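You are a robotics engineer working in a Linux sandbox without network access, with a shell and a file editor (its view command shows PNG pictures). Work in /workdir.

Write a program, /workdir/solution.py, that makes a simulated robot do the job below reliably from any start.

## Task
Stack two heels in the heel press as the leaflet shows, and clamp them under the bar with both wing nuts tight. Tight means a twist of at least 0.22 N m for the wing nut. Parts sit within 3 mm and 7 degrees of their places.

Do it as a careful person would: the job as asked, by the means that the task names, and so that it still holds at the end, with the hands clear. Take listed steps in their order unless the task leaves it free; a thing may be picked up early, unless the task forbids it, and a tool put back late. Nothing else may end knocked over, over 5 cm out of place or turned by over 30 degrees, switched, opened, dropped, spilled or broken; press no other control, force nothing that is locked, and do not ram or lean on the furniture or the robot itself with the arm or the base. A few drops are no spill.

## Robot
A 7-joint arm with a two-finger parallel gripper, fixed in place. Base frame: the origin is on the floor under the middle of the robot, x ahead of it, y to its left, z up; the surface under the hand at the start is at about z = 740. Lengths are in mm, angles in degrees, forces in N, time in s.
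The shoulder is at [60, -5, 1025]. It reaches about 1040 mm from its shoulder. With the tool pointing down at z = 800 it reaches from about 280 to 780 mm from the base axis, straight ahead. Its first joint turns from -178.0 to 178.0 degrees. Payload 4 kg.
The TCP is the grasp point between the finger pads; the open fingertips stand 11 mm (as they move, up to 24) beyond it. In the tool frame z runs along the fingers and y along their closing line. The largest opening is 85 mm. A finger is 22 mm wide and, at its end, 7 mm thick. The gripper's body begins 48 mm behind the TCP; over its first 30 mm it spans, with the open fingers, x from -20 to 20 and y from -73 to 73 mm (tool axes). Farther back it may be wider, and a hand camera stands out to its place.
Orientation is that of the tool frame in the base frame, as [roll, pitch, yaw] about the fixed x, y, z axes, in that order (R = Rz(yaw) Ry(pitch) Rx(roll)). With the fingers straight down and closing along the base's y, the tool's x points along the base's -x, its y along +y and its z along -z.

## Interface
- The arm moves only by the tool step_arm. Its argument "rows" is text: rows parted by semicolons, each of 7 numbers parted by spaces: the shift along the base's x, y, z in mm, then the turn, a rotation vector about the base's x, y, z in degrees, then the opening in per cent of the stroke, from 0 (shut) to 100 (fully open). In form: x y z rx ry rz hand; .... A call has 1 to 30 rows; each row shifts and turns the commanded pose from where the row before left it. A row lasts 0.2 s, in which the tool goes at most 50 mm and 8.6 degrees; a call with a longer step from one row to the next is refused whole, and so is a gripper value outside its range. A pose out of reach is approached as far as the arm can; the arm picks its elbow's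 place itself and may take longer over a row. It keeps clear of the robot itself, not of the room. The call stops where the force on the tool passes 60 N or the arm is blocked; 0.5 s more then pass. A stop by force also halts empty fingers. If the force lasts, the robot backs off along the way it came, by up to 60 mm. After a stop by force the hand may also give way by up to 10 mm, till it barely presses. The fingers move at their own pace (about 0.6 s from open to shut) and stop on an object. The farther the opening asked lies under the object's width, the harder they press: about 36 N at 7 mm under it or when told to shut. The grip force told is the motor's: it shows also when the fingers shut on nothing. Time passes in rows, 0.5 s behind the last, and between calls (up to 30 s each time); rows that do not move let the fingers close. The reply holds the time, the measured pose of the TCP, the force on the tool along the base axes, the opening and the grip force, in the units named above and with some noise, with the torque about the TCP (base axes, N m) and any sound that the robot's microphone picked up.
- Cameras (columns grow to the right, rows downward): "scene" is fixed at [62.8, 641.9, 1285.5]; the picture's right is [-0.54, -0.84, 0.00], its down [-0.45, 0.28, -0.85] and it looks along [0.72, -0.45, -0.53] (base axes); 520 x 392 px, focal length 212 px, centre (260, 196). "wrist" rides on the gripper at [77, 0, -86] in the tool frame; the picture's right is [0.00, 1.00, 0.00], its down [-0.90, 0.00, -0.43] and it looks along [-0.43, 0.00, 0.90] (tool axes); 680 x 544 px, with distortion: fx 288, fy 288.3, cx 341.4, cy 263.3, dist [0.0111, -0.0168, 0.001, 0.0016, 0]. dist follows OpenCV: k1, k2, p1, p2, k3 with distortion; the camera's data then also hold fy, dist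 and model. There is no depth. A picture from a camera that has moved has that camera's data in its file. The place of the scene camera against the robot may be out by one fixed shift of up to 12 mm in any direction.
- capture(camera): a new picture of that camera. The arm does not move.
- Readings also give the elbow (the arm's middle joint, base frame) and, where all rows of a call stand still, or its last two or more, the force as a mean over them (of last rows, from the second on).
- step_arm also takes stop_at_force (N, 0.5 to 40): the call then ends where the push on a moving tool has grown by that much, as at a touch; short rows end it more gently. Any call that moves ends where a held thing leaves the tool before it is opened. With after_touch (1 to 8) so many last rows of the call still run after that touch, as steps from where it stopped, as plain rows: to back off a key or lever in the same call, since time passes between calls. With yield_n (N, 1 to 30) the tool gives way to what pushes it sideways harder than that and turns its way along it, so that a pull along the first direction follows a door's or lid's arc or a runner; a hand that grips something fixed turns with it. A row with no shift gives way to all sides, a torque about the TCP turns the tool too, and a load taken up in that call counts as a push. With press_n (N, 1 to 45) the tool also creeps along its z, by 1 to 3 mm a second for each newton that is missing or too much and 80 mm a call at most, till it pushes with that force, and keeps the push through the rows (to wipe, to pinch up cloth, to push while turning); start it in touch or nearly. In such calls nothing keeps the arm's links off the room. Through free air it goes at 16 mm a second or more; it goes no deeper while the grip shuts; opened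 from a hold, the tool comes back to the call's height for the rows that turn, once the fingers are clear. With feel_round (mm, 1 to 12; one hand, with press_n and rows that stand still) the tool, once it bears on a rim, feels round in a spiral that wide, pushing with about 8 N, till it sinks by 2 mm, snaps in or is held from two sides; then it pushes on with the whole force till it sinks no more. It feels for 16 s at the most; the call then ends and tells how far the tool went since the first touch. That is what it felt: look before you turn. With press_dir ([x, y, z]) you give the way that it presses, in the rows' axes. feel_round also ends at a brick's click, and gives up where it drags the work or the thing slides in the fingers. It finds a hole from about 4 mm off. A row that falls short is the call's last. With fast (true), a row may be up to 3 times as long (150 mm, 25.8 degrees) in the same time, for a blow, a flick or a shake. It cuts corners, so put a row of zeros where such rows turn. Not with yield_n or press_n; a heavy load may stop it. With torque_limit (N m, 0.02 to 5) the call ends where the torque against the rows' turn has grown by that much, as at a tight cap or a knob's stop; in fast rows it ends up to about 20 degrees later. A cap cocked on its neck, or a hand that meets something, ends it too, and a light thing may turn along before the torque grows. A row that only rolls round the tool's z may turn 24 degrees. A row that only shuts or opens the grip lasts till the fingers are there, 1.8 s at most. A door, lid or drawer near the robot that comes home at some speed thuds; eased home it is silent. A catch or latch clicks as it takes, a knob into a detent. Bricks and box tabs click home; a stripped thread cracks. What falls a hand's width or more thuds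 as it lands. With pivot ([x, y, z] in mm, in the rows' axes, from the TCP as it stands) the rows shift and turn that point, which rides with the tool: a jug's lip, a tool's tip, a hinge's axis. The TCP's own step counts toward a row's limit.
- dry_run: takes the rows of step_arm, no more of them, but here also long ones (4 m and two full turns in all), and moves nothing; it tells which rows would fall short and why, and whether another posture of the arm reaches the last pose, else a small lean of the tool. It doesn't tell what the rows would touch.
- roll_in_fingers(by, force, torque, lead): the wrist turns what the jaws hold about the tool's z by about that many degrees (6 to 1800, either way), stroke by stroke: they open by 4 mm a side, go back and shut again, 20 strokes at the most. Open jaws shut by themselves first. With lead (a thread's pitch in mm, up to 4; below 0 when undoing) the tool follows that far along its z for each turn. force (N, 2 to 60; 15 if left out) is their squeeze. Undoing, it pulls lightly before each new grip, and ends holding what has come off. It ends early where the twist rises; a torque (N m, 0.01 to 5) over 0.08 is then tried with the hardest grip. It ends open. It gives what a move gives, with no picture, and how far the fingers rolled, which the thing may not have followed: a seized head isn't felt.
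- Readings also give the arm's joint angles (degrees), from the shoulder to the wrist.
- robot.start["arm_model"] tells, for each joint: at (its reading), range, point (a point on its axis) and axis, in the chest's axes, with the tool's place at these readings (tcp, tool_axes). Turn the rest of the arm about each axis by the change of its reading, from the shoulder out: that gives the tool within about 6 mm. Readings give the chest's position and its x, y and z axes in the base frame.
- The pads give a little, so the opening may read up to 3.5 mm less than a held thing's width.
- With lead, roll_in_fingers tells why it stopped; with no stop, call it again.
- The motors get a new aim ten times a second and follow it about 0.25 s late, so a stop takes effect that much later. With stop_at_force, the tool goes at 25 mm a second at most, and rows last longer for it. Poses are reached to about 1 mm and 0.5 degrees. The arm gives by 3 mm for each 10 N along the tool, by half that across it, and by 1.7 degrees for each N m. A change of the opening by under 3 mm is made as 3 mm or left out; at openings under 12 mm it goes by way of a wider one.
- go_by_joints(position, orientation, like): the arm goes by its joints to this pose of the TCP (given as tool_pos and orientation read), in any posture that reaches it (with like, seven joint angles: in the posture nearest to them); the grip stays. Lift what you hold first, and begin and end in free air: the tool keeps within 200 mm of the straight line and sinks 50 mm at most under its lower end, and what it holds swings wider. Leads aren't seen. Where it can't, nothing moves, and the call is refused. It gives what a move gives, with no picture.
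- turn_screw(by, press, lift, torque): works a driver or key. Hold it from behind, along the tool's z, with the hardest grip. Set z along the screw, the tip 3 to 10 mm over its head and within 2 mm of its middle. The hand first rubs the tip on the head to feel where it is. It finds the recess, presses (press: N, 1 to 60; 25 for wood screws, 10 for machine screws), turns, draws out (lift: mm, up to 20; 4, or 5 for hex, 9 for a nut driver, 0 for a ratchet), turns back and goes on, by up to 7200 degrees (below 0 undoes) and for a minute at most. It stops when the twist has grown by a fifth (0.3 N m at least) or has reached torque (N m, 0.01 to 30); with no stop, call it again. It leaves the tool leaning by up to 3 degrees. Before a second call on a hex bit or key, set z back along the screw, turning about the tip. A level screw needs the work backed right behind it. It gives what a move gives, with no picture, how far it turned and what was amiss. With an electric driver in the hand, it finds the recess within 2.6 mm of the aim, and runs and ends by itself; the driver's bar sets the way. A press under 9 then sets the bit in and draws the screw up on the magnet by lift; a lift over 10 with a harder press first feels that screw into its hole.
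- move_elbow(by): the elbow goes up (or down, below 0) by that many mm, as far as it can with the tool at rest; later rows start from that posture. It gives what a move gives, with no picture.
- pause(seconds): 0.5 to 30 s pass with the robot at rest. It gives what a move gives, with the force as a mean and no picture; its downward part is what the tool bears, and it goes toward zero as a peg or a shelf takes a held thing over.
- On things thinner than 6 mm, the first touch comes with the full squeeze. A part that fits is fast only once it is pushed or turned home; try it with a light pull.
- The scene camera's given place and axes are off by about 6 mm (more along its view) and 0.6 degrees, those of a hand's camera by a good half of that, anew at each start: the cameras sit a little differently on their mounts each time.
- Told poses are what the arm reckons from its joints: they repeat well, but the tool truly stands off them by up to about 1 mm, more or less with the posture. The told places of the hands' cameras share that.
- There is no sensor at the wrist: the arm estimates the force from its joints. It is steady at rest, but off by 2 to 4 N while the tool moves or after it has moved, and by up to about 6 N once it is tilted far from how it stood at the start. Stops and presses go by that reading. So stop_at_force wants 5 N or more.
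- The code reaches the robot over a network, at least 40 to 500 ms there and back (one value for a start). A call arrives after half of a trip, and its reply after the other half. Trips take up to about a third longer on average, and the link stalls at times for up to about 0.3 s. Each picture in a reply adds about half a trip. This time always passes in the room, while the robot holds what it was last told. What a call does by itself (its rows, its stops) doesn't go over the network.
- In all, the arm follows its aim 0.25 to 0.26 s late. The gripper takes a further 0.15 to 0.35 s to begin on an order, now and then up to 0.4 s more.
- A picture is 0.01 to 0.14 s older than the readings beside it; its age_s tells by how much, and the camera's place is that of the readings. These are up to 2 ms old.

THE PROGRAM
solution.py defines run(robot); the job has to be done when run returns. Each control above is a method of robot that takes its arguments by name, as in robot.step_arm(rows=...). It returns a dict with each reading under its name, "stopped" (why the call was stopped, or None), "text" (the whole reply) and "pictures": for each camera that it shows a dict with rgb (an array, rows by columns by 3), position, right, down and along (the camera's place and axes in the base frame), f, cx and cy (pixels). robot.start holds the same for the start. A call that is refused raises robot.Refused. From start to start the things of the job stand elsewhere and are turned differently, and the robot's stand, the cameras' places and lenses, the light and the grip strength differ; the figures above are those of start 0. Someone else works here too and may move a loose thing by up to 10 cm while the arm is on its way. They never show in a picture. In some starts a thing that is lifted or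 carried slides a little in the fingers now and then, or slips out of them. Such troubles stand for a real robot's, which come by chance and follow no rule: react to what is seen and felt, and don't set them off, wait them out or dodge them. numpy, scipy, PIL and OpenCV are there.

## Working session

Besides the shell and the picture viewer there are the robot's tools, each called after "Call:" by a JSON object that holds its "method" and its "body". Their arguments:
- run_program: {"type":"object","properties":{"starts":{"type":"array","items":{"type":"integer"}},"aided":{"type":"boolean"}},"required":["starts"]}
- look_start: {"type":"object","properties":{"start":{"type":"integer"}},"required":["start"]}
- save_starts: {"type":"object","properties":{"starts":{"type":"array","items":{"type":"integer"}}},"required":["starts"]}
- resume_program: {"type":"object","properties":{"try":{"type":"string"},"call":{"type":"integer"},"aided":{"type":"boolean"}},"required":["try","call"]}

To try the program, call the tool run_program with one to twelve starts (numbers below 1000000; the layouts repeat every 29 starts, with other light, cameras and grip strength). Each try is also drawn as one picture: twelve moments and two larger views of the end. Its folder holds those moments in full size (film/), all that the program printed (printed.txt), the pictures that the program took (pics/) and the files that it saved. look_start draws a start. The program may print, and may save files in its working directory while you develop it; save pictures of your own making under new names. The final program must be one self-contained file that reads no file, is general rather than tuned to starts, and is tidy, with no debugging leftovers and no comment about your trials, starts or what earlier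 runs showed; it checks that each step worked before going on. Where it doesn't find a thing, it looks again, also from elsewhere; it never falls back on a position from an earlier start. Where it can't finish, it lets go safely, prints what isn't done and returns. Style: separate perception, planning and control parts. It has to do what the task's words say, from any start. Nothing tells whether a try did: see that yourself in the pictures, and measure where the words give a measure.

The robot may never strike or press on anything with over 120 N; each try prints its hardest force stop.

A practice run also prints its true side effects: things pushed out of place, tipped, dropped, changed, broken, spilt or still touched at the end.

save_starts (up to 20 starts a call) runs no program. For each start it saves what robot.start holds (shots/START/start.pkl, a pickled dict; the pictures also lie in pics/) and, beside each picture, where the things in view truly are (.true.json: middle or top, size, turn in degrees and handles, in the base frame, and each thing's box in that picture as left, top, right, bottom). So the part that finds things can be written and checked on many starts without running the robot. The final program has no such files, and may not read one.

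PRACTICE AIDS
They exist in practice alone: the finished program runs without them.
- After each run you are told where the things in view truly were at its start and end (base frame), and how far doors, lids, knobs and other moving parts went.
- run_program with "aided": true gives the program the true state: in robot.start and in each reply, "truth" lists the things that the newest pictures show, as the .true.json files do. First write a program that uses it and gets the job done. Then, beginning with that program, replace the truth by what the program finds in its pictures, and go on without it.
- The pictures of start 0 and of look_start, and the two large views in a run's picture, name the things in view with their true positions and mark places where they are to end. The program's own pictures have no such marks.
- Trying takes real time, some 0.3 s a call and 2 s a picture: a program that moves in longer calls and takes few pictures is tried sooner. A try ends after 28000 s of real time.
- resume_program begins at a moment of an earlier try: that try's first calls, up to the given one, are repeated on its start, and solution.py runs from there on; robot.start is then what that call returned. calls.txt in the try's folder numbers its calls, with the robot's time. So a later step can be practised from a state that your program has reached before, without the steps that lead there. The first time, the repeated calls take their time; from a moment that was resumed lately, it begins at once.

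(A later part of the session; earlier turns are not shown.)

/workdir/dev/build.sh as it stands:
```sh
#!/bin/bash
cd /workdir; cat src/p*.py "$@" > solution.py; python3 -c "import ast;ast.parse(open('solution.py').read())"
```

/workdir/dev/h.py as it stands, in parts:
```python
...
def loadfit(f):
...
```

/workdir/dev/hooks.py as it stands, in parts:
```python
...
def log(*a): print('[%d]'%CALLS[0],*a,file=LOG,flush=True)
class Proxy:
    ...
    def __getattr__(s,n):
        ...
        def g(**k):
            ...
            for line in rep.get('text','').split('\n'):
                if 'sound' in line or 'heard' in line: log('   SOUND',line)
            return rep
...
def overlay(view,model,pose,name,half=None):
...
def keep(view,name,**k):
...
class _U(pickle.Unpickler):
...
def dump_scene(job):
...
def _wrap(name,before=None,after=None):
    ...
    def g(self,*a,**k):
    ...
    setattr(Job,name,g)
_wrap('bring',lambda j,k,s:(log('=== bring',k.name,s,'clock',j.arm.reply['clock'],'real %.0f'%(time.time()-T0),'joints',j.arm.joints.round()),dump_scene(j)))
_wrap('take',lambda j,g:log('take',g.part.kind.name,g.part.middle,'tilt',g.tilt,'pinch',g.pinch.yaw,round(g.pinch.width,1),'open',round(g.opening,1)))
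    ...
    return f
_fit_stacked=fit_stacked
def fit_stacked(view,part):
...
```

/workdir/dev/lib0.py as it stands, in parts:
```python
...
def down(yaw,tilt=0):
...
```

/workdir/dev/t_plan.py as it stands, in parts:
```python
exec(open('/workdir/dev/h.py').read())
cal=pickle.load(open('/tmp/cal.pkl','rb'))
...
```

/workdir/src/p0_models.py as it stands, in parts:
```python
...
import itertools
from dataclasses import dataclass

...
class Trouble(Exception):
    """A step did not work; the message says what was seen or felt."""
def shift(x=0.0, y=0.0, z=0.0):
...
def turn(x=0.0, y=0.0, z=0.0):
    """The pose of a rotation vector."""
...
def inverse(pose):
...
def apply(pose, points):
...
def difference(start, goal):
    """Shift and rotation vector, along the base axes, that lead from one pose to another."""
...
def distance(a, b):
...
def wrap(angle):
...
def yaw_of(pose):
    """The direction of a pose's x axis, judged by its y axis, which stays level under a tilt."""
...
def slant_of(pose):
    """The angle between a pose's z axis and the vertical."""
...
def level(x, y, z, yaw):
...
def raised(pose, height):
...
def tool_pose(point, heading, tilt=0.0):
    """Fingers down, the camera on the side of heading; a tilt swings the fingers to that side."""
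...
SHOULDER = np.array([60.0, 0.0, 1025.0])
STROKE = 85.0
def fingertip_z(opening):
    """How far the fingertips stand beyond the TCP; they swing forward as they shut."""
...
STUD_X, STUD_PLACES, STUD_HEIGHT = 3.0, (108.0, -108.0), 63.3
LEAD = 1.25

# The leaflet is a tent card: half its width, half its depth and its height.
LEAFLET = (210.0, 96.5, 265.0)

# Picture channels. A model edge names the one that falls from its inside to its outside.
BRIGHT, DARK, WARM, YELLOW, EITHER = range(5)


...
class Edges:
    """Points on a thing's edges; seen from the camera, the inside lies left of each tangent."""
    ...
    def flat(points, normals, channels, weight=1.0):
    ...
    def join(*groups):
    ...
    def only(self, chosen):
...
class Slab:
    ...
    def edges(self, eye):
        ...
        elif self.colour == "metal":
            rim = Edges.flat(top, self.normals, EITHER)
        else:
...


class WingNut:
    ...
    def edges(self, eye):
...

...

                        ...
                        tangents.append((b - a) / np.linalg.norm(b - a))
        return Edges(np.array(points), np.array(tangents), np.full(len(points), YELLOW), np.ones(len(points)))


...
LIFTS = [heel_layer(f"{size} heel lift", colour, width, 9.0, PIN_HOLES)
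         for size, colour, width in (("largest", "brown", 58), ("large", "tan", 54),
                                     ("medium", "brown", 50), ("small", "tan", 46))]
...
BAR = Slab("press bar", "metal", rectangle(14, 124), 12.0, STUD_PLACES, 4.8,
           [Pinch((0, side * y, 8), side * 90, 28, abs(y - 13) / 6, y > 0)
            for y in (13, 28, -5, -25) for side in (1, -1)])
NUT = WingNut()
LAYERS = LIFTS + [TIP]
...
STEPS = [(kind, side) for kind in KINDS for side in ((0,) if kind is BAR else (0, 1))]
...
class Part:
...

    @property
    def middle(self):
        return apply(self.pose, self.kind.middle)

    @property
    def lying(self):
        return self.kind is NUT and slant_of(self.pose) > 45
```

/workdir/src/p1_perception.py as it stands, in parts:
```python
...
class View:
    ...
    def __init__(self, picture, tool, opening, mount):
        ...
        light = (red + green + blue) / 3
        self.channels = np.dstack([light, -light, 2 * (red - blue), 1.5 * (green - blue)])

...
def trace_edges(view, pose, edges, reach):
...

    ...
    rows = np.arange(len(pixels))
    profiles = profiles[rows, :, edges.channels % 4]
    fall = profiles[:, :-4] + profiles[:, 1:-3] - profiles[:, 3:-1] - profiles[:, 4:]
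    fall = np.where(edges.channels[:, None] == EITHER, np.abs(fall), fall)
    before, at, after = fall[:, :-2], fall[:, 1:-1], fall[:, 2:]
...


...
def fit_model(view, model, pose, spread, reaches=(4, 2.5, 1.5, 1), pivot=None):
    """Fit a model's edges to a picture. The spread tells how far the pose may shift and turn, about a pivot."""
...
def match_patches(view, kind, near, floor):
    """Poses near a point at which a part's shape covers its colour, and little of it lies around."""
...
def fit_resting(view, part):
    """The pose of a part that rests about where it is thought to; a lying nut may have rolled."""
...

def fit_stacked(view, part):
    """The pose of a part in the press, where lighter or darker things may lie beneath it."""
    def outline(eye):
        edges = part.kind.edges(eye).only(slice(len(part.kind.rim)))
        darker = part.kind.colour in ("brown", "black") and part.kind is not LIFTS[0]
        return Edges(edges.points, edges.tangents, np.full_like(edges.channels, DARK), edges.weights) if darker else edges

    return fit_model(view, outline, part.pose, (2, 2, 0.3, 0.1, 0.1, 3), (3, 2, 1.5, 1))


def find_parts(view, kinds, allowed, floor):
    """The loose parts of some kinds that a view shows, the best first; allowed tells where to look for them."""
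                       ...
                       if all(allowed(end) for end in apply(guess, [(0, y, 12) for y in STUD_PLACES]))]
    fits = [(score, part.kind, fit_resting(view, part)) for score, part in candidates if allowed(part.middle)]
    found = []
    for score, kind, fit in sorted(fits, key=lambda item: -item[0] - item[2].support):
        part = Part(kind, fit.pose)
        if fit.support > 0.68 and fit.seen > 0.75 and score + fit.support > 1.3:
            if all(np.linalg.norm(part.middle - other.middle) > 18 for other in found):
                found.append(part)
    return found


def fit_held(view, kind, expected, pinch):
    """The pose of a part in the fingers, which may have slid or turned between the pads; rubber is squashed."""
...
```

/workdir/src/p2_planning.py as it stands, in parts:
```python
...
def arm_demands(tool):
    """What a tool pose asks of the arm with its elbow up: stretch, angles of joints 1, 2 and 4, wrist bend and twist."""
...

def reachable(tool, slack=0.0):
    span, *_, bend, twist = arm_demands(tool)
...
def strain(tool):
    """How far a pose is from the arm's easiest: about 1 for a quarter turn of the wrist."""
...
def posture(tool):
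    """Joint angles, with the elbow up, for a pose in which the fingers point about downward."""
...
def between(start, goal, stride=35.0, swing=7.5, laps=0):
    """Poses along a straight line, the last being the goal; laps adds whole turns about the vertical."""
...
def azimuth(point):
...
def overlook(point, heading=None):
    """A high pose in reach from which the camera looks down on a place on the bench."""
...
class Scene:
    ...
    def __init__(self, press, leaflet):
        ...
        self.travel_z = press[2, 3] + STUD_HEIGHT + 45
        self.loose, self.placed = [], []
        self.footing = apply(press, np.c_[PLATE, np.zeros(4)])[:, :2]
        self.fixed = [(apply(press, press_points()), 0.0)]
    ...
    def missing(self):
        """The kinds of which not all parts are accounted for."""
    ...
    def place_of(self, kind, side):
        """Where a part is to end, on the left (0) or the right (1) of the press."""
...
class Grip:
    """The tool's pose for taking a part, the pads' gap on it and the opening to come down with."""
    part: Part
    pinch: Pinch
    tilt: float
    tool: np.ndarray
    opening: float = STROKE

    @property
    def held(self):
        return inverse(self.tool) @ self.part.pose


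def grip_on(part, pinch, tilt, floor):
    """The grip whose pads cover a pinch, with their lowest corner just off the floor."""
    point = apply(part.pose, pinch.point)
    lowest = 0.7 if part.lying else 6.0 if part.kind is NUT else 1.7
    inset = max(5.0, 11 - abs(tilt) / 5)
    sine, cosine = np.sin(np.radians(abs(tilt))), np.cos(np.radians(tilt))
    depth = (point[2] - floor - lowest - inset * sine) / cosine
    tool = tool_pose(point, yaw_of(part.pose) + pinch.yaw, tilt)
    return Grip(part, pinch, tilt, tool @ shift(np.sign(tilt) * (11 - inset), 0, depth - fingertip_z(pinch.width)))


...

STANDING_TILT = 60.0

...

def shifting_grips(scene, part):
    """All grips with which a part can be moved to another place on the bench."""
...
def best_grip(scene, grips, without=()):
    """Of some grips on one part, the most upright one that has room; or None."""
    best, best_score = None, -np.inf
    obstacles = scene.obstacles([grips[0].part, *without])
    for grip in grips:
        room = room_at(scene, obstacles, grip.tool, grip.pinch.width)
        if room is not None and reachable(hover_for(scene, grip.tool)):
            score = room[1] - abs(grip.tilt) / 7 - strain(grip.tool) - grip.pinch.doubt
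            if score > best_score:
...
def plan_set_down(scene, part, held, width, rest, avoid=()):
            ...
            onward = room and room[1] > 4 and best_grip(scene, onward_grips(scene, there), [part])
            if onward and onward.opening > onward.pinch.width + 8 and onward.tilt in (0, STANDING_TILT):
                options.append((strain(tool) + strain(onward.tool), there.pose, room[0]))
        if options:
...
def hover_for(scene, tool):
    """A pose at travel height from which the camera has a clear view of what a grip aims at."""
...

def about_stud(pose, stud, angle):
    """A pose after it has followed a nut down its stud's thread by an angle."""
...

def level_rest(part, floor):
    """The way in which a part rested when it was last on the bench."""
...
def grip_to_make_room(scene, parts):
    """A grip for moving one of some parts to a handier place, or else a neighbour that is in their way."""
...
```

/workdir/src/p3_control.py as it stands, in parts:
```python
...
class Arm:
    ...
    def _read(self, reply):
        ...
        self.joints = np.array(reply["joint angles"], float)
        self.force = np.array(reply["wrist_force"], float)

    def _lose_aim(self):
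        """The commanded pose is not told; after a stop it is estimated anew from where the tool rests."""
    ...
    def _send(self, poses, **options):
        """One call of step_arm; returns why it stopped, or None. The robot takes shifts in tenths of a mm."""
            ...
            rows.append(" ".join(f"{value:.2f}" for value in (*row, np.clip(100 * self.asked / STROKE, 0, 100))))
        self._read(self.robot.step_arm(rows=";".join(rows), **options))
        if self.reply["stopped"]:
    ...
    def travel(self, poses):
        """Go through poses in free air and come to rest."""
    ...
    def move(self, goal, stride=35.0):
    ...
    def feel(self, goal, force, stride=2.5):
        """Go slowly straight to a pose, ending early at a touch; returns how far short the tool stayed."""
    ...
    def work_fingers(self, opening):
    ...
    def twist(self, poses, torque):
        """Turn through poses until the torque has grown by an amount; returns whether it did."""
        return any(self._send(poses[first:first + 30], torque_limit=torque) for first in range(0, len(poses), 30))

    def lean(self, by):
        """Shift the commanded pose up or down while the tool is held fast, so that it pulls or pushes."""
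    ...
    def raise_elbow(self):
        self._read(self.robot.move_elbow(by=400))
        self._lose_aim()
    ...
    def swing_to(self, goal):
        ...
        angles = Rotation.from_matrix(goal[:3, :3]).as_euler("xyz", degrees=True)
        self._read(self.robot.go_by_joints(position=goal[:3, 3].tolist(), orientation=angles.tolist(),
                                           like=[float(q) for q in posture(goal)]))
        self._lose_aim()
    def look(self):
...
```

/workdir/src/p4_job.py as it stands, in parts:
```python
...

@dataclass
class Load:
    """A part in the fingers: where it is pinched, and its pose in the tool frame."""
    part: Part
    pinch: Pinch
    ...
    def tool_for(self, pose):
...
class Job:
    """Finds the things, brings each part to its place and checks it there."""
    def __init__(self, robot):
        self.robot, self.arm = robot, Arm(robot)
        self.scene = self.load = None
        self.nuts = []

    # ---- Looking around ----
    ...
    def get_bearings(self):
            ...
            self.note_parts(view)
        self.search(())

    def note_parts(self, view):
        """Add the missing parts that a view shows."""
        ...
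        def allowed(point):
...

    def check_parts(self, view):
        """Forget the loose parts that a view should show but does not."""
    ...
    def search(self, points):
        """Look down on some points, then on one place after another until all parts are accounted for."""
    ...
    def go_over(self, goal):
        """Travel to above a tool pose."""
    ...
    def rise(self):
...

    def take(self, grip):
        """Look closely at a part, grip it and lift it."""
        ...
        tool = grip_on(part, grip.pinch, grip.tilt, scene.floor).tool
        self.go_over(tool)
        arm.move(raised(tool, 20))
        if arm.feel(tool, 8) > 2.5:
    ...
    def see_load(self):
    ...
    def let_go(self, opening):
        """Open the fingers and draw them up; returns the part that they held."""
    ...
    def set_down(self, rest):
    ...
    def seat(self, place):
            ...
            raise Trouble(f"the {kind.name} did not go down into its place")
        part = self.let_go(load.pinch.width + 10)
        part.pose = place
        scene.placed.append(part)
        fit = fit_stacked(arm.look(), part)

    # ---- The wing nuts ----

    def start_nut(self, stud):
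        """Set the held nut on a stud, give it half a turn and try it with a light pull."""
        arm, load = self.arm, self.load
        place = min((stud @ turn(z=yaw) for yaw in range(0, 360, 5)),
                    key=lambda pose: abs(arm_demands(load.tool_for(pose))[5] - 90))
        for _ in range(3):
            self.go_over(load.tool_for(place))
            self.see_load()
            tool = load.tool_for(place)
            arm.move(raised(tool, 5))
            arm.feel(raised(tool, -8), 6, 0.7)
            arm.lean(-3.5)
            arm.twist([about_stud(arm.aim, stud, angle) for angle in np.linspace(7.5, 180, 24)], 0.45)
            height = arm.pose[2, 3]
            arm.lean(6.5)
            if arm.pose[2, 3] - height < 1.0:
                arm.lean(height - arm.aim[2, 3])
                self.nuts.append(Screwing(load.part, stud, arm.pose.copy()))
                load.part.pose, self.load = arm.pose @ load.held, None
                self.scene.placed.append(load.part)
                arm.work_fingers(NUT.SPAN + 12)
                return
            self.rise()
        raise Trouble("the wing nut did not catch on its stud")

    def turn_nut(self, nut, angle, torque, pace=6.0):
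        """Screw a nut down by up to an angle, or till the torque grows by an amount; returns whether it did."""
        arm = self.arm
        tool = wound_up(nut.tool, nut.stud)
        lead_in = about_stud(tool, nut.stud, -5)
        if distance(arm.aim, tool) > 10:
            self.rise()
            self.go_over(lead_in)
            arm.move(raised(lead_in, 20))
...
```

View /tmp/m.png

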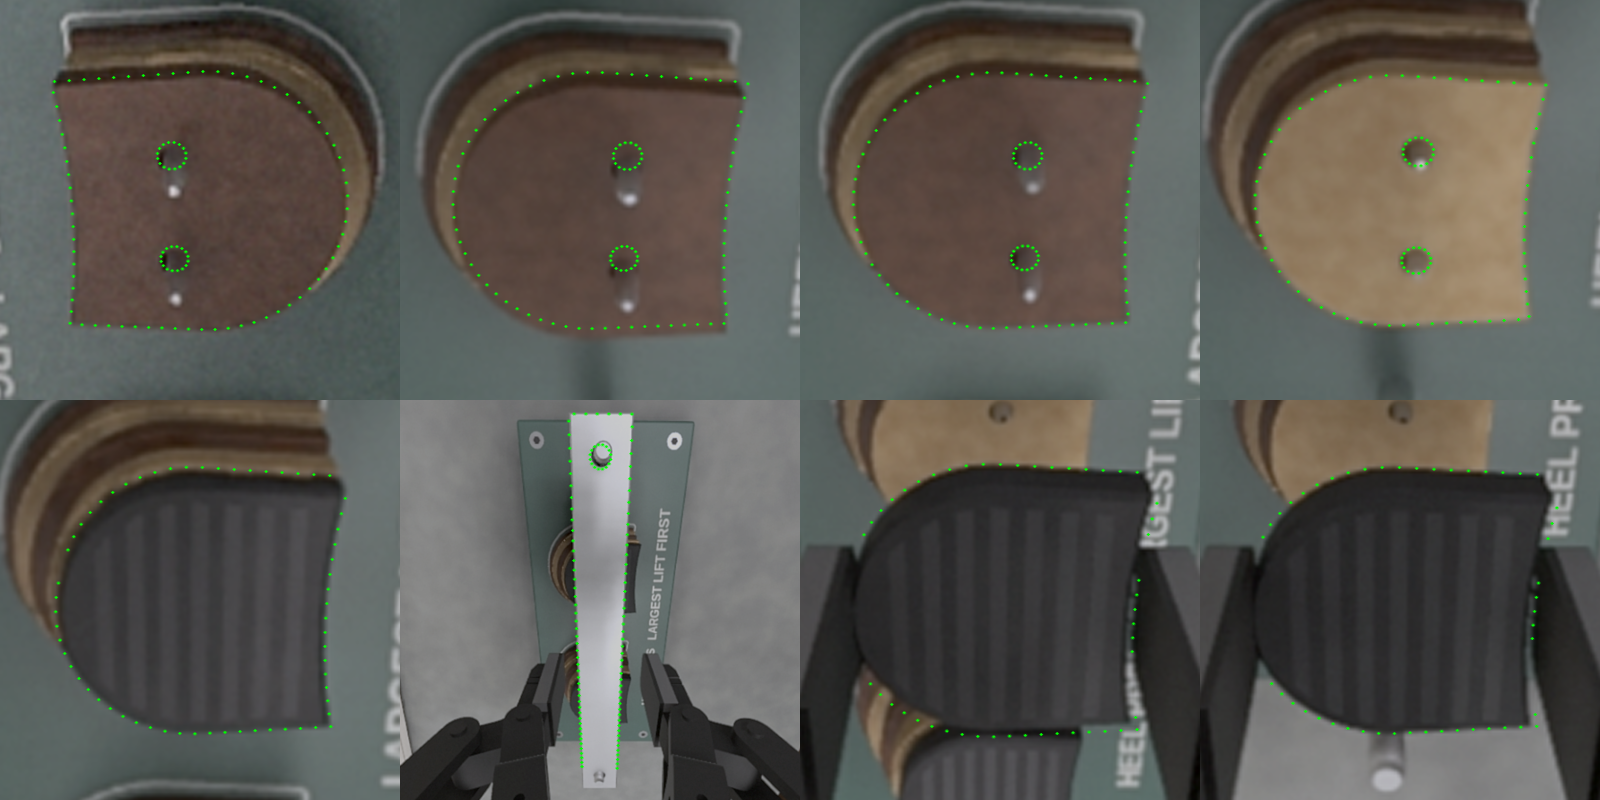

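```bash
cd /workdir; cp -r src /tmp/src_021; python3 - <<'EOF'
def edit(p,*pairs):
    s=open(p).read()
    for a,b in pairs:
        assert s.count(a)==1,(p,a,s.count(a))
        s=s.replace(a,b)
    open(p,'w').write(s)

edit('src/p0_models.py',
("""# Picture channels. A model edge names the one that falls from its inside to its outside.
BRIGHT, DARK, WARM, YELLOW, EITHER = range(5)
""","""# Picture channels. A model edge names the one that falls from its inside to its outside;
# the last two stand for a step either way in brightness or in warmth.
BRIGHT, WARM, DARK, ANY_LIGHT, ANY_WARMTH = range(5)
"""),
("Edges.flat(top, self.normals, EITHER)","Edges.flat(top, self.normals, ANY_LIGHT)"),
("np.full(len(points), YELLOW)","np.full(len(points), WARM)"),
("""    @property
    def lying(self):
""","""    @property
    def floor(self):
        return float(apply(self.pose, self.kind.hull)[:, 2].min())

    @property
    def lying(self):
"""))

edit('src/p1_perception.py',
("np.dstack([light, -light, 2 * (red - blue), 1.5 * (green - blue)])","np.dstack([light, 2 * (red - blue), -light])"),
("edges.channels % 4]","edges.channels % 3]"),
("edges.channels[:, None] == EITHER","edges.channels[:, None] >= ANY_LIGHT"),
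('''def fit_stacked(view, part):
    """The pose of a part in the press, where lighter or darker things may lie beneath it."""
    def outline(eye):
        edges = part.kind.edges(eye).only(slice(len(part.kind.rim)))
        darker = part.kind.colour in ("brown", "black") and part.kind is not LIFTS[0]
        return Edges(edges.points, edges.tangents, np.full_like(edges.channels, DARK), edges.weights) if darker else edges

    return fit_model(view, outline, part.pose, (2, 2, 0.3, 0.1, 0.1, 3), (3, 2, 1.5, 1))
''','''def fit_stacked(view, part):
    """The pose of a flat part in the press, where things of any colour may lie beneath it."""
    def outline(eye):
        edges = part.kind.edges(eye).only(slice(len(part.kind.rim)))
        edges.channels[edges.channels == WARM] = ANY_WARMTH
        return edges

    return fit_model(view, outline, part.pose, (2, 2, 0.3, 0.1, 0.1, 3), (3, 2, 1.5, 1))
'''),
('''def find_parts(view, kinds, allowed, floor):''','''def rate_guess(view, part, match):
    """Fit a part from a guess whose patch of colour matches to some degree; returns its merit and its pose.

    From above, a nut on its wings looks like one on its side, which is the commoner rest.
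    """
    fit = fit_resting(view, part)
    sound = fit.support > (0.58 if part.kind is NUT else 0.68) and fit.seen > 0.75 and match + fit.support > 1.3
    return sound * (match + fit.support - 0.17 * (slant_of(fit.pose) > 110)), Part(part.kind, fit.pose)


def find_again(view, part):
    """The present pose of a part that should be about where it was, or None; a nut may rest in another way."""
    if part.kind is not NUT:
        fit = fit_resting(view, part)
        return fit.pose if fit.support > 0.65 else None
    guesses = [(match, Part(NUT, pose)) for match, pose in match_patches(view, NUT, part.middle, part.floor)]
    rated = [rate_guess(view, guess, match) for match, guess in guesses if np.linalg.norm(guess.middle - part.middle) < 20]
    merit, found = max(rated, key=lambda item: item[0], default=(0, None))
    return found.pose if merit else None


def find_parts(view, kinds, allowed, floor):'''),
('''    fits = [(score, part.kind, fit_resting(view, part)) for score, part in candidates if allowed(part.middle)]
    found = []
    for score, kind, fit in sorted(fits, key=lambda item: -item[0] - item[2].support):
        part = Part(kind, fit.pose)
        if fit.support > 0.68 and fit.seen > 0.75 and score + fit.support > 1.3:
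            if all(np.linalg.norm(part.middle - other.middle) > 18 for other in found):
                found.append(part)
    return found
''','''    rated = [rate_guess(view, part, match) for match, part in candidates if allowed(part.middle)]
    found = []
    for merit, part in sorted(rated, key=lambda item: -item[0]):
        if merit and all(np.linalg.norm(part.middle - other.middle) > 18 for other in found):
            found.append(part)
    return found
'''))
EOF
cat > /tmp/a.py <<'EOF'
exec(open('/workdir/dev/h.py').read())
for f in sorted(glob.glob('/workdir/runs/021_start*/fits/*.pkl')):
    d=loadfit(f); v=d['v']
    if 'stack' in f:
        x=fit_stacked(v,Part(d['k'],d['expected'])); print(f[-21:-4],d['kind'][:7],'%.2f'%x.support,difference(d['expected'],x.pose)[[0,1,2,5]], end=' | ')
        # false case: next layer up is expected but absent
        if d['k'] in LIFTS:
            k=LAYERS[LAYERS.index(d['k'])+1]; e=raised(d['expected'],9); x=fit_stacked(v,Part(k,e)); print('absent %.2f'%x.support,difference(e,x.pose)[[0,1,2,5]],end='')
        print()
    elif d['k'] is NUT and 'rest' in f:
        p=Part(NUT,d['expected']); p.pose=raised(p.pose,740-p.floor); t=time.time(); r=find_again(v,p); print(f[-20:-4],None if r is None else ('%.0f'%slant_of(r),apply(r,NUT.middle)-p.middle),'%.1f'%(time.time()-t))
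EOF
python3 /tmp/a.py
```

```text
t0/fits/037_stack largest 1.00 [-0.05  0.31 -0.21 -0.23] | absent 0.99 [ 1.9  -4.04  1.31 -0.56]
t0/fits/065_stack largest 1.00 [ 0.29 -0.05 -0.35  0.11] | absent 0.96 [2.17 4.3  1.25 0.29]
t0/fits/079_stack large h 0.99 [ 0.67  0.25 -0.08  0.35] | absent 0.86 [2.35 4.8  1.35 0.43]
t0/fits/094_stack large h 1.00 [ 0.5  -0.56 -0.04 -0.05] | absent 0.88 [ 2.59 -5.03  1.28 -1.03]
t0/fits/108_stack medium  0.95 [-0.71  0.31 -0.52  0.02] | absent 0.89 [1.12 5.2  1.12 0.29]
t0/fits/136_stack medium  0.96 [-0.37 -0.17 -0.47  0.16] | absent 0.92 [1.4  4.79 1.15 0.36]
t0/fits/150_stack small h 0.97 [ 0.26  0.74 -0.3  -0.13] | absent 0.07 [ 3.14 -0.18 -0.02 -1.24]
t0/fits/165_stack small h 0.97 [-0.19  0.07 -0.3  -0.12] | absent 0.07 [ 2.19 -0.64 -0.    0.37]
t0/fits/180_stack rubber  0.94 [ 0.    0.35 -0.52  1.01] | 
t0/fits/195_stack rubber  0.99 [ 0.08  0.31 -0.43  0.68] | 
t0/fits/210_stack press b 0.80 [-0.   -1.22 -1.47 -0.52] | 
t0/fits/213_rest ('89', array([ 0.45, -0.68, -0.33])) 0.9
t0/fits/226_rest ('0', array([ 0.73, -0.05, -0.29])) 0.9
t0/fits/243_rest ('95', array([ 0.88, -0.45, -0.82])) 0.9
t0/fits/256_rest ('90', array([-0.23, -2.15, -0.79])) 0.9
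t0/fits/269_rest ('0', array([-0.89, -0.36, -0.26])) 0.9
t1/fits/037_stack largest 0.99 [ 0.07  0.62 -0.19 -0.02] | absent 0.95 [ 4.67 -1.08  1.36 -0.22]
t1/fits/065_stack largest 0.99 [-0.03  0.06 -0.32  0.39] | absent 0.99 [-1.86  4.43  1.24  0.71]
t1/fits/079_stack large h 1.00 [ 0.28  0.51  0.35 -0.07] | absent 0.68 [ 4.49 -1.32  1.2  -0.17]
t1/fits/094_stack large h 0.97 [0.48 0.41 0.08 0.28] | absent 0.83 [-1.57  4.66  1.29  0.35]
t1/fits/108_stack medium  0.95 [ 0.21 -0.07 -0.43  0.1 ] | absent 0.94 [ 5.02 -2.19  1.04 -0.27]
t1/fits/136_stack medium  0.95 [ 0.5   0.11 -0.53  0.26] | absent 0.96 [ 5.31 -1.94  1.09 -0.21]
t1/fits/150_stack small h 0.95 [ 0.64 -0.11  0.34  0.27] | absent 0.15 [ 6.47 -1.7  -0.08  0.95]
t1/fits/165_stack small h 0.98 [ 0.61  0.15  0.17 -0.26] | absent 0.09 [ 4.7  -0.04 -0.02 -0.17]
t1/fits/180_stack rubber  1.00 [ 0.62 -0.18 -0.64 -0.34] | 
t1/fits/195_stack rubber  1.00 [ 0.38  0.01 -0.52 -0.47] | 
t1/fits/210_stack press b 0.90 [-0.38  0.9  -1.36  0.41] | 
t1/fits/213_rest ('86', array([ 0.37, -0.97, -0.36])) 0.7
t1/fits/225_rest ('94', array([-2.68,  0.14, -0.24])) 1.2
t1/fits/231_rest ('90', array([ 0.94, -0.66, -3.94])) 1.0
t1/fits/237_rest ('93', array([-0.07,  0.42, -0.41])) 0.9
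t1/fits/250_rest ('90', array([ 2.76,  1.4 , -0.26])) 1.1
t1/fits/265_rest ('0', array([-0.01, -1.22, -0.18])) 1.0
t1/fits/275_rest ('0', array([ 1.46, -0.15, -0.17])) 0.9
t1/fits/292_rest ('85', array([ 0.33,  0.03, -4.78])) 1.0
t1/fits/304_rest ('125', array([ 5.87, -2.21, -5.43])) 1.0
t1/fits/310_rest ('126', array([ 0.6 ,  0.41, -1.01])) 1.1
t1/fits/316_rest ('125', array([ 0.26,  0.68, -1.02])) 1.1
t1/fits/329_rest ('0', array([-4.95,  2.8 , -0.25])) 0.9
t1/fits/337_rest ('0', array([-0.09,  0.84, -0.2 ])) 0.8
```

```bash
cd /workdir; cat > dev/ed.py <<'EOF'
def edit(p,*pairs):
    s=open(p).read()
    for a,b in pairs:
        assert s.count(a)==1,(p,a,s.count(a))
        s=s.replace(a,b)
    open(p,'w').write(s)
def cut(p,start,end,new):
    s=open(p).read(); i=s.index(start); j=s.index(end,i) if end else len(s)
    open(p,'w').write(s[:i]+new+s[j:])
EOF
python3 - <<'EOF'
exec(open('dev/ed.py').read())
edit('src/p0_models.py',("""    @property
    def floor(self):
        return float(apply(self.pose, self.kind.hull)[:, 2].min())

""",""))
edit('src/p1_perception.py',("def find_again(view, part):","def find_again(view, part, floor):"),("part.middle, part.floor)]","part.middle, floor)]"))
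P='src/p2_planning.py'
edit(P,('''    """The tool's pose for taking a part, the pads' gap on it and the opening to come down with."""
    part: Part
    pinch: Pinch
    tilt: float
    tool: np.ndarray
    opening: float = STROKE

    @property
    def held(self):
        return inverse(self.tool) @ self.part.pose
''','''    """The tool's pose for taking a part, how doubtful that grip is, and the opening to come down with."""
    part: Part
    pinch: Pinch
    tilt: float
    tool: np.ndarray
    doubt: float
    opening: float = STROKE

    @property
    def held(self):
        return inverse(self.tool) @ self.part.pose
'''),
('''    return Grip(part, pinch, tilt, tool @ shift(np.sign(tilt) * (11 - inset), 0, depth - fingertip_z(pinch.width)))
''','''    tool = tool @ shift(np.sign(tilt) * (11 - inset), 0, depth - fingertip_z(pinch.width))
    return Grip(part, pinch, tilt, tool, pinch.doubt + abs(tilt) / 7)
'''),
("score = room[1] - abs(grip.tilt) / 7 - strain(grip.tool) - grip.pinch.doubt","score = room[1] - grip.doubt - strain(grip.tool) - 3 * scene.failures.count(grip.manner)"),
("        self.loose, self.placed = [], []\n","        self.loose, self.placed, self.failures = [], [], []\n"),
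('''        return inverse(self.tool) @ self.part.pose
''','''        return inverse(self.tool) @ self.part.pose

    @property
    def manner(self):
        return self.part.kind, self.pinch, self.tilt
'''),
('''    """Of some grips on one part, the most upright one that has room; or None."""
    best, best_score = None, -np.inf
    obstacles = scene.obstacles([grips[0].part, *without])
    for grip in grips:
''','''    """Of some grips on one part, the surest one that has room; or None."""
    best, best_score = None, -np.inf
    obstacles = scene.obstacles([*(grip.part for grip in grips), *without])
    for grip in grips:
'''),
("            if onward and onward.opening > onward.pinch.width + 8 and onward.tilt in (0, STANDING_TILT):\n                options.append((strain(tool) + strain(onward.tool), there.pose, room[0]))",
 "            if onward and onward.opening > onward.pinch.width + 8 and (there.lying or onward.tilt == 0):\n                options.append((strain(tool) + strain(onward.tool) + onward.doubt, there.pose, room[0]))"))
cut(P,'STANDING_TILT = 60.0','def shifting_grips','''def stood_up(held):
    """The way in which a held nut is set on its foot: as upright as the hand can tilt over the bench."""
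    pose = min((tool_pose((0, 0, 0), 0, tilt) @ held for tilt in range(-30, 61, 2)), key=slant_of)
    return raised(pose, -apply(pose, NUT.hull)[:, 2].min())


def onward_grips(scene, part):
    """Grips with which a part can go straight to the press; for a lying nut, those that can stand it up.

    A nut that is let go with some lean drops onto its foot.
    """
    tilts = (-30, -20, -10, 0, 35, 45, 60) if part.lying else (0,) if part.kind is NUT else (0, 10)
    grips = [grip_on(part, pinch, tilt, scene.floor) for pinch in part.kind.pinches if pinch.fits_press for tilt in tilts]
    if not part.lying:
        return grips
    leans = [slant_of(stood_up(grip.held)) for grip in grips]
    return [replace(grip, doubt=grip.doubt + lean / 4) for grip, lean in zip(grips, leans) if lean < 39]


''')
cut(P,'def about_stud','def level_rest','''def screwed(pose, nut, angle):
    """A pose after it has followed a nut down its thread by an angle."""
    return shift(*nut[:2, 3], -LEAD * angle / 360) @ turn(z=-angle) @ shift(*-nut[:2, 3]) @ pose


def hub_grip(nut):
    """The tool's pose for turning a nut: the pads take its hub, and their edges drive the wings.

    Of the two such poses, it is the one that leaves the wrist more travel for screwing down.
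    """
    point = apply(nut, (0, 0, NUT.LENGTH / 2 + fingertip_z(2 * NUT.RADIUS)))
    return max((tool_pose(point, yaw_of(nut) + yaw) for yaw in (90, -90)), key=lambda pose: wrap(twist_of(pose) + 45))


''')
edit(P,('''def reachable(tool, slack=0.0):''','''def twist_of(tool):
    return arm_demands(tool)[5]


def reachable(tool, slack=0.0):'''))
edit('src/p0_models.py',("from dataclasses import dataclass","from dataclasses import dataclass, replace"))
EOF
cat dev/t_plan.py
```

```text
exec(open('/workdir/dev/h.py').read())
cal=pickle.load(open('/tmp/cal.pkl','rb'))
KN={k.name:k for k in KINDS}
def scene_of(i):
    m,P,L=cal[i]; sc=Scene(P,L)
    for n,c,y in truth(i):
        if n not in KN: continue
        k=KN[n]
        if k is NUT: pose=resting(k,k.LYING,c,y-90,sc.floor)
        else: pose=resting(k,np.eye(4),c,y+90,sc.floor)
        p=Part(k,pose)
        if all(np.linalg.norm(p.middle-q.middle)>10 for q in sc.loose): sc.loose.append(p)
    sc.footing=np.r_[sc.footing,[p.middle[:2] for p in sc.loose]]
    return sc
if __name__=='__main__':
  for i in SV:
    sc=scene_of(i); out=[]; t=time.time(); cur=hover_for(sc,tool_pose(sc.press[:3,3],yaw_of(sc.press)))
    def go(goal,o):
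        global cur
        r=plan_route(sc,cur,goal,o)
        if r is None: out.append('NOROUTE'+(str([(p[:3,3],round(yaw_of(p)),round(180-slant_of(p)),np.array(arm_demands(p)), round(clearance(at_height(p,sc.travel_z),o,sc.obstacles(),sc.floor))) for p in (cur,goal)]) if len(sys.argv)>1 else ''))
        cur=goal
    for k in KINDS:
        for side,p in enumerate([p for p in sc.loose if p.kind is k]):
            txt=k.name.split()[0]+':'
            for step in range(4):
                g=best_grip(sc,onward_grips(sc,p)); rest=k.rests[-1]
                if g and not p.lying:
                    txt+='D%d/%d'%(g.tilt,g.opening-g.pinch.width); go(g.tool,g.opening)
                    T=sc.place_of(k,side)@inverse(g.held)
                    if k is not NUT and k is not BAR:
                        if room_at(sc,sc.obstacles([p]),T,g.pinch.width) is None: txt+='!NOROOM'
                        go(T,g.pinch.width)
                    sc.loose.remove(p); sc.placed.append(Part(k,sc.place_of(k,side))); break
                if not g:
                    g=best_grip(sc,shifting_grips(sc,p)); rest=k.rests[0]
                    if not g: txt+='BLOCKED'; break
                go(hover_for(sc,g.tool),g.opening); go(g.tool,g.opening)
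                r=plan_set_down(sc,p,g.held,g.pinch.width,rest)
                txt+='s%d/%d '%(g.tilt,g.opening-g.pinch.width)
                if r is None: txt+='NOSPOT'; break
                go(r[0]@inverse(g.held),g.pinch.width); p.pose=r[0]
            out.append(txt)
    print(i,'%.0fs'%(time.time()-t),' | '.join(out))
```

```bash
cd /workdir; python3 - <<'EOF'
exec(open('dev/ed.py').read())
C='src/p3_control.py'
edit(C,('''    def _lose_aim(self):''','''    def _call(self, control, **arguments):
        try:
            self._read(control(**arguments))
        except self.robot.Refused as refusal:
            self._lose_aim()
            raise Trouble(f"the robot refused a move ({refusal})") from refusal

    def _lose_aim(self):'''),
('self._read(self.robot.step_arm(rows=";".join(rows), **options))','self._call(self.robot.step_arm, rows=";".join(rows), **options)'),
('self._read(self.robot.move_elbow(by=400))','self._call(self.robot.move_elbow, by=400)'),
('''        self._read(self.robot.go_by_joints(position=goal[:3, 3].tolist(), orientation=angles.tolist(),
                                           like=[float(q) for q in posture(goal)]))''','''        self._call(self.robot.go_by_joints, position=goal[:3, 3].tolist(), orientation=angles.tolist(),
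                   like=[float(q) for q in posture(goal)])'''),
('''        """Turn through poses until the torque has grown by an amount; returns whether it did."""
        return any(self._send(poses[first:first + 30], torque_limit=torque) for first in range(0, len(poses), 30))
''','''        """Turn through up to 30 poses, until the torque has grown by an amount; returns whether it did."""
        stopped = self._send(poses, torque_limit=torque)
        if stopped and "torque" not in stopped:
            raise Trouble(f"the wrist did not get round ({stopped})")
        return bool(stopped)
'''),
("        self.force = np.array(reply[\"wrist_force\"], float)\n",""))
J='src/p4_job.py'
edit(J,('''        self.scene = self.load = None
        self.nuts = []
''','''        self.scene = self.load = None
'''),
('''                fit = fit_resting(view, part)
                part.pose = fit.pose
                if fit.support < 0.55:
                    self.scene.loose.remove(part)
''','''                self.locate(view, part)
'''),
('''    def check_parts(self, view):''','''    def locate(self, view, part):
        """Update a loose part's pose from a view, or else forget the part; returns whether it was there."""
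        pose = find_again(view, part, self.scene.floor)
        if pose is None:
            self.scene.loose.remove(part)
        else:
            part.pose = pose
        return pose is not None

    def check_parts(self, view):'''),
('''        self.search(())
''','''        self.search(())
        return True
'''))
cut(J,'    def take(self, grip):','        self.go_over(tool)\n        arm.move(raised(tool, 20))','''    def right_wrist(self):
        """A wrist that has flipped over comes back when the elbow is raised with the hand stretched out."""
        heading = azimuth(self.scene.press[:3, 3])
        point = apply(level(*SHOULDER[:2], 0, heading), (580, 0, self.scene.travel_z + 70))
        self.go_over(tool_pose(point, heading, 55))
        self.arm.raise_elbow()
        self.arm.move(tool_pose(point, heading))

    def aim(self, grip, family):
        """Look closely at the part; returns the grip as it now has to be, or None if it must be planned anew."""
        arm, scene, part = self.arm, self.scene, grip.part
        arm.work_fingers(grip.opening)
        self.go_over(hover_for(scene, grip.tool))
        if not self.locate(arm.look(), part):
            raise Trouble(f"the {part.kind.name} is not where it was seen")
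        return best_grip(scene, [other for other in family(scene, part) if other.tilt == grip.tilt
                                 and np.linalg.norm(difference(grip.tool, other.tool)[3:]) < 20])

    def take(self, grip):
        """Grip a part and lift it."""
        arm, scene, part, tool = self.arm, self.scene, grip.part, grip.tool
        arm.work_fingers(grip.opening)
''')
cut(J,'''        part = self.let_go(load.pinch.width + 10)''',None,'''        self.let_go(load.pinch.width + 10)
        if not self.note_placed(kind, place):
            raise Trouble(f"the {kind.name} is not seen in its place")

    def note_placed(self, kind, place):
        """Whether the camera shows a flat part in its place; if so, it counts as placed."""
        part = Part(kind, place)
        fit = fit_stacked(self.arm.look(), part)
        there = fit.support > 0.6 and fit.seen > 0.4 and distance(fit.pose, place) < 3
        if there:
            self.scene.placed.append(part)
        return there

    # ---- The wing nuts ----

    def start_nut(self, stud):
        """Set the held nut on a stud, give it half a turn and try it with a light pull."""
        arm, load = self.arm, self.load
        place = min((stud @ turn(z=yaw) for yaw in range(0, 360, 5)),
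                    key=lambda pose: abs(twist_of(load.tool_for(pose)) - 50))
        for _ in range(3):
            self.go_over(load.tool_for(place))
            self.see_load()
            tool = load.tool_for(place)
            arm.move(raised(tool, 5))
            arm.feel(raised(tool, -8), 6, 0.7)
            arm.lean(-3.5)
            arm.twist([screwed(arm.aim, stud, angle) for angle in np.linspace(7.5, 180, 24)], 0.45)
            height = arm.pose[2, 3]
            arm.lean(6.5)
            if arm.pose[2, 3] - height < 1.0:
                arm.lean(height - arm.aim[2, 3])
                pose = arm.pose @ load.held
                self.scene.placed.append(Part(NUT, level(*stud[:2, 3], pose[2, 3], yaw_of(pose))))
                self.load = None
                arm.work_fingers(NUT.SPAN + 12)
                return
            self.rise()
        raise Trouble("the wing nut did not catch on its stud")

    def grip_hub(self, nut):
        """Take a nut on its stud by the hub, coming round clockwise so that the wrist's friction is taken up."""
        arm, tool = self.arm, hub_grip(nut.pose)
        lead_in = screwed(tool, nut.pose, -5)
        arm.work_fingers(NUT.SPAN + 12)
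        if distance(arm.aim, tool) > 10:
            self.rise()
            self.go_over(lead_in)
            arm.move(raised(lead_in, 20))
            if arm.feel(lead_in, 8) > 2.5:
                raise Trouble("the fingers met something beside a wing nut")
            arm.move(tool)
        else:
            back = twist_of(lead_in) - twist_of(arm.aim)
            arm.travel(between(arm.aim, lead_in, laps=round((back - wrap(back)) / 360)) + [tool])
        arm.work_fingers(2 * NUT.RADIUS - 9)
        if not -4 < arm.opening - 2 * NUT.RADIUS < 6:
            nut.pose = nut.pose @ turn(z=-50)
            raise Trouble("the fingers did not shut on a wing nut's hub")
        return tool

    def turn_nut(self, nut, angle, pace, slip=0.0):
        """Screw a nut down by one stroke, at so many degrees a row; returns whether it came up tight.

        A stiff nut lags behind the fingers, so it is reckoned to have turned less by the slip.
        """
        arm, tool = self.arm, self.grip_hub(nut)
        angles = np.arange(pace, min(angle, twist_of(tool) + 140) + 0.1, pace)
        tight = arm.twist([screwed(tool, nut.pose, each) for each in angles], TIGHT_TORQUE)
        turned = (yaw_of(tool) - yaw_of(arm.pose) + 90) % 360 - 90
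        nut.pose = screwed(nut.pose, nut.pose, turned - slip)
        arm.work_fingers(NUT.SPAN + 12)
        return tight

    def tighten(self):
        """Run both nuts down near the bar and tighten them by turns, so that it stays level; then try each again."""
        nuts = [part for part in reversed(self.scene.placed) if part.kind is NUT]
        bar_top = self.scene.place_of(BAR, 0)[2, 3] + BAR.thickness
        for nut in nuts:
            while nut.pose[2, 3] > bar_top + 0.7:
                if self.turn_nut(nut, 180, 7.5):
                    break
        for _ in range(2):
            slack = nuts[::-1]
            for _ in range(20):
                slack = [nut for nut in slack if not self.turn_nut(nut, 90, 3.0, slip=10)]
            if slack:
                raise Trouble("a wing nut turns without getting tight")
        return True

    # ---- The steps ----

    def advance(self, kind, side):
        """Bring a part of a kind one move nearer to its place; returns whether it is there."""
        scene, place = self.scene, self.scene.place_of(kind, side)
        if self.arm.wrist_flipped:
            self.right_wrist()
        parts = sorted((part for part in scene.loose if part.kind is kind), key=lambda part: part.lying)
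        if not parts:
            raise Trouble(f"no {kind.name} was found")
        grip = next(filter(None, (best_grip(scene, onward_grips(scene, part)) for part in parts)), None)
        family = shifting_grips if grip is None else onward_grips
        grip = grip or grip_to_make_room(scene, parts)
        if grip is None:
            raise Trouble(f"the fingers have no room at the {kind.name}")
        grip = self.aim(grip, family)
        if grip is None:
            return False
        try:
            self.take(grip)
            if family is shifting_grips:
                self.set_down(level_rest(grip.part, scene.floor))
            elif grip.part.lying:
                self.set_down(stood_up(self.load.held))
            else:
                (self.start_nut if kind is NUT else self.seat)(place)
                return True
        except Trouble:
            scene.failures.append(grip.manner)
            raise
        return False

    def get_clear(self):
        """Lift the hand clear of everything and put down what it still holds."""
        arm = self.arm
        if not arm.holds_something:
            self.load = None
        if self.load is None:
            arm.work_fingers(min(STROKE, max(arm.asked, arm.opening + 8)))
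        self.rise()
        if self.load is not None:
            self.set_down(level_rest(self.load.part, self.scene.floor))

    def recover(self):
        """Get clear and look again where the trouble was."""
        if self.scene is not None:
            place = self.arm.pose[:3, 3].copy()
            self.get_clear()
            self.search([place])

    def persist(self, step, tries):
        """Repeat a step until it reports that it is done, recovering after each trouble."""
        trouble = None
        for _ in range(tries):
            try:
                if trouble is not None:
                    self.recover()
                trouble = None
                if step():
                    return
            except Trouble as fresh:
                trouble = fresh
                print(f"Trouble: {trouble}.")
        raise trouble or Trouble("the part did not come any nearer to its place")

    def do(self):
        """Work through the job; returns the names of the steps that are not done."""
        steps = [("find the press and the parts", self.get_bearings, 3)]
        steps += [(f"fit the {kind.name}" + ("" if kind is BAR else (" on the left", " on the right")[side]),
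                   functools.partial(self.advance, kind, side), 14) for kind, side in STEPS]
        steps += [("tighten the wing nuts", self.tighten, 5)]
        for index, (_, step, tries) in enumerate(steps):
            try:
                self.persist(step, tries)
            except Trouble:
                return [name for name, _, _ in steps[index:]]
        return []

    def withdraw(self):
        """Leave the hand empty and high above the bench."""
        if self.scene is not None:
            self.get_clear()
            self.go_over(overlook(self.scene.press[:3, 3]))


def run(robot):
    job = Job(robot)
    left = job.do()
    try:
        job.withdraw()
    except Trouble as trouble:
        print(f"Trouble: {trouble}.")
    print(f"Not done: {'; '.join(left)}." if left else "Both heels are stacked and clamped, and both wing nuts are tight.")
''')
edit(J,('''

@dataclass
class Load:''','''
# The twist, in N m, at which a wing nut is left. It is well over the 0.22 asked for, since the arm reads it only roughly.
TIGHT_TORQUE = 0.65


@dataclass
class Load:'''))
H='dev/hooks.py'
s=open(H).read()
i=s.index("_wrap('bring'"); j=s.index("_fit_stacked=fit_stacked")
s=s[:i]+'''_wrap('advance',lambda j,k,s:(log('=== advance',k.name,s,'clock',j.arm.reply['clock'],'real %.0f'%(time.time()-T0),'joints',j.arm.joints.round()),dump_scene(j)))
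_wrap('take',lambda j,g:log('take',g.part.kind.name,g.part.middle,'slant %.0f'%slant_of(g.part.pose),'tilt',g.tilt,'pinch',round(g.pinch.yaw),round(g.pinch.width,1),'open',round(g.opening,1)))
_wrap('search',lambda j,p:log('search',np.round(p),'missing',[k.name for k in j.scene.missing()]),lambda j,r,*a:log('parts',' '.join('%s%s'%(p.kind.name.split()[0],p.middle[:2].round().astype(int).tolist()) for p in j.scene.loose)))
_wrap('recover',lambda j:(log('RECOVER',j.arm.opening,j.arm.asked,j.load is not None),dump_scene(j)))
_wrap('set_down',lambda j,r:dump_scene(j),lambda j,r,*a:log('set down',j.scene.loose[-1].middle,'slant %.0f'%slant_of(j.scene.loose[-1].pose)))
_wrap('get_bearings'); _wrap('right_wrist',lambda j:log('UNFLIP')); _wrap('start_nut',lambda j,r:dump_scene(j)); _wrap('tighten',lambda j:(log('=== tighten'),dump_scene(j)),lambda j,r:dump_scene(j))
_wrap('turn_nut',None,lambda j,r,n,*a,**k:log('turn',[m is n for m in j.scene.placed].index(True)-11,a,'z %.2f'%n.pose[2,3],r))
_find_again=find_again
def find_again(view,part,*a):
    r=_find_again(view,part,*a); kind=part.kind; who=traceback.extract_stack(limit=3)[0].name
    if who=='aim' or r is None:
        log('rest',who,kind.name,'GONE %s'%part.middle if r is None else 'moved %s'%difference(part.pose@shift(*kind.middle),r@shift(*kind.middle)))
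        overlay(view,kind.edges,part.pose if r is None else r,'rest'); keep(view,'rest',kind=kind.name,expected=part.pose,pose=r)
    return r
'''+s[j:]
s=s.replace("if 'sound' in line or 'heard' in line: log('   SOUND',line)","if any(w in line for w in ('sound','heard','thud','crack','click','microphone')): log('   SOUND',line)")
open(H,'w').write(s)
edit('dev/t_plan.py',("g=best_grip(sc,onward_grips(sc,p)); rest=k.rests[-1]","g=best_grip(sc,onward_grips(sc,p)); rest=stood_up(g.held) if g and p.lying else None"),("txt+='s%d/%d '%(g.tilt,g.opening-g.pinch.width)","txt+='s%d/%d:%d '%(g.tilt,g.opening-g.pinch.width,slant_of(rest))"))
EOF
grep -h "stopped" runs/0*/log.txt | grep -i torq | sed 's/.*stopped/stopped/' | sort | uniq -c | sort -rn | head -3; ls /tmp/cal.pkl; python3 dev/t_plan.py | sed 's/ | /\n/g' | grep -E "wing|^[0-9]|NO|BLO" | tr '\n' ' '
```

```text
      2 stopped in row 5: the torque grew by the amount asked
      1 stopped in row 7: the torque grew by the amount asked
/tmp/cal.pkl
1 2s largest:s25/14:0 D0/14 wing:s0/5:90 s-30/14:0 D0/14 wing:s0/14:90 s-30/14:0 D0/14 2 3s largest:D0/14 wing:s25/14:90 s-30/14:0 D0/14 wing:s15/14:90 s-30/14:0 D0/14 3 1s largest:D10/14 wing:s-30/14:0 D0/14 wing:s-30/14:0 D0/14 5 2s largest:D0/14 wing:s-30/14:0 D0/14 wing:s25/14:90 s-30/14:0 D0/14 6 1s largest:D0/14 wing:s-30/14:0 D0/14 wing:s0/14:30 D0/14 8 1s largest:D0/14 wing:s-20/14:9 D0/14 wing:s-10/14:20 D0/14 10 1s largest:D10/14 wing:s-30/14:0 D0/14 wing:s0/14:30 D0/14 13 1s largest:D0/14 wing:s-30/14:0 D0/14 wing:s-30/14:0 D0/14 
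```

```bash
cd /workdir; python3 - <<'EOF'
exec(open('dev/ed.py').read())
edit('src/p2_planning.py',("doubt=grip.doubt + lean / 4","doubt=grip.doubt + (lean / 12) ** 2"),
("    inset = max(5.0, 11 - abs(tilt) / 5)\n","    inset = max(9.0 if part.lying and tilt < 0 else 5.0, 11 - abs(tilt) / 5)\n"))
edit('src/p0_models.py',("LEAD = 1.25\n","LEAD = 1.25\nCAUGHT_DEPTH = 3.0  # How far a nut sits down its stud once the thread has caught.\n"))
edit('src/p4_job.py',("""                pose = arm.pose @ load.held
                self.scene.placed.append(Part(NUT, level(*stud[:2, 3], pose[2, 3], yaw_of(pose))))
""","""                pose = level(*stud[:2, 3], stud[2, 3] - CAUGHT_DEPTH, yaw_of(arm.pose @ load.held))
                self.scene.placed.append(Part(NUT, pose))
"""),("bar_top + 0.7","bar_top + 0.3"))
EOF
dev/build.sh dev/hooks.py
```

```text
(no output)
```

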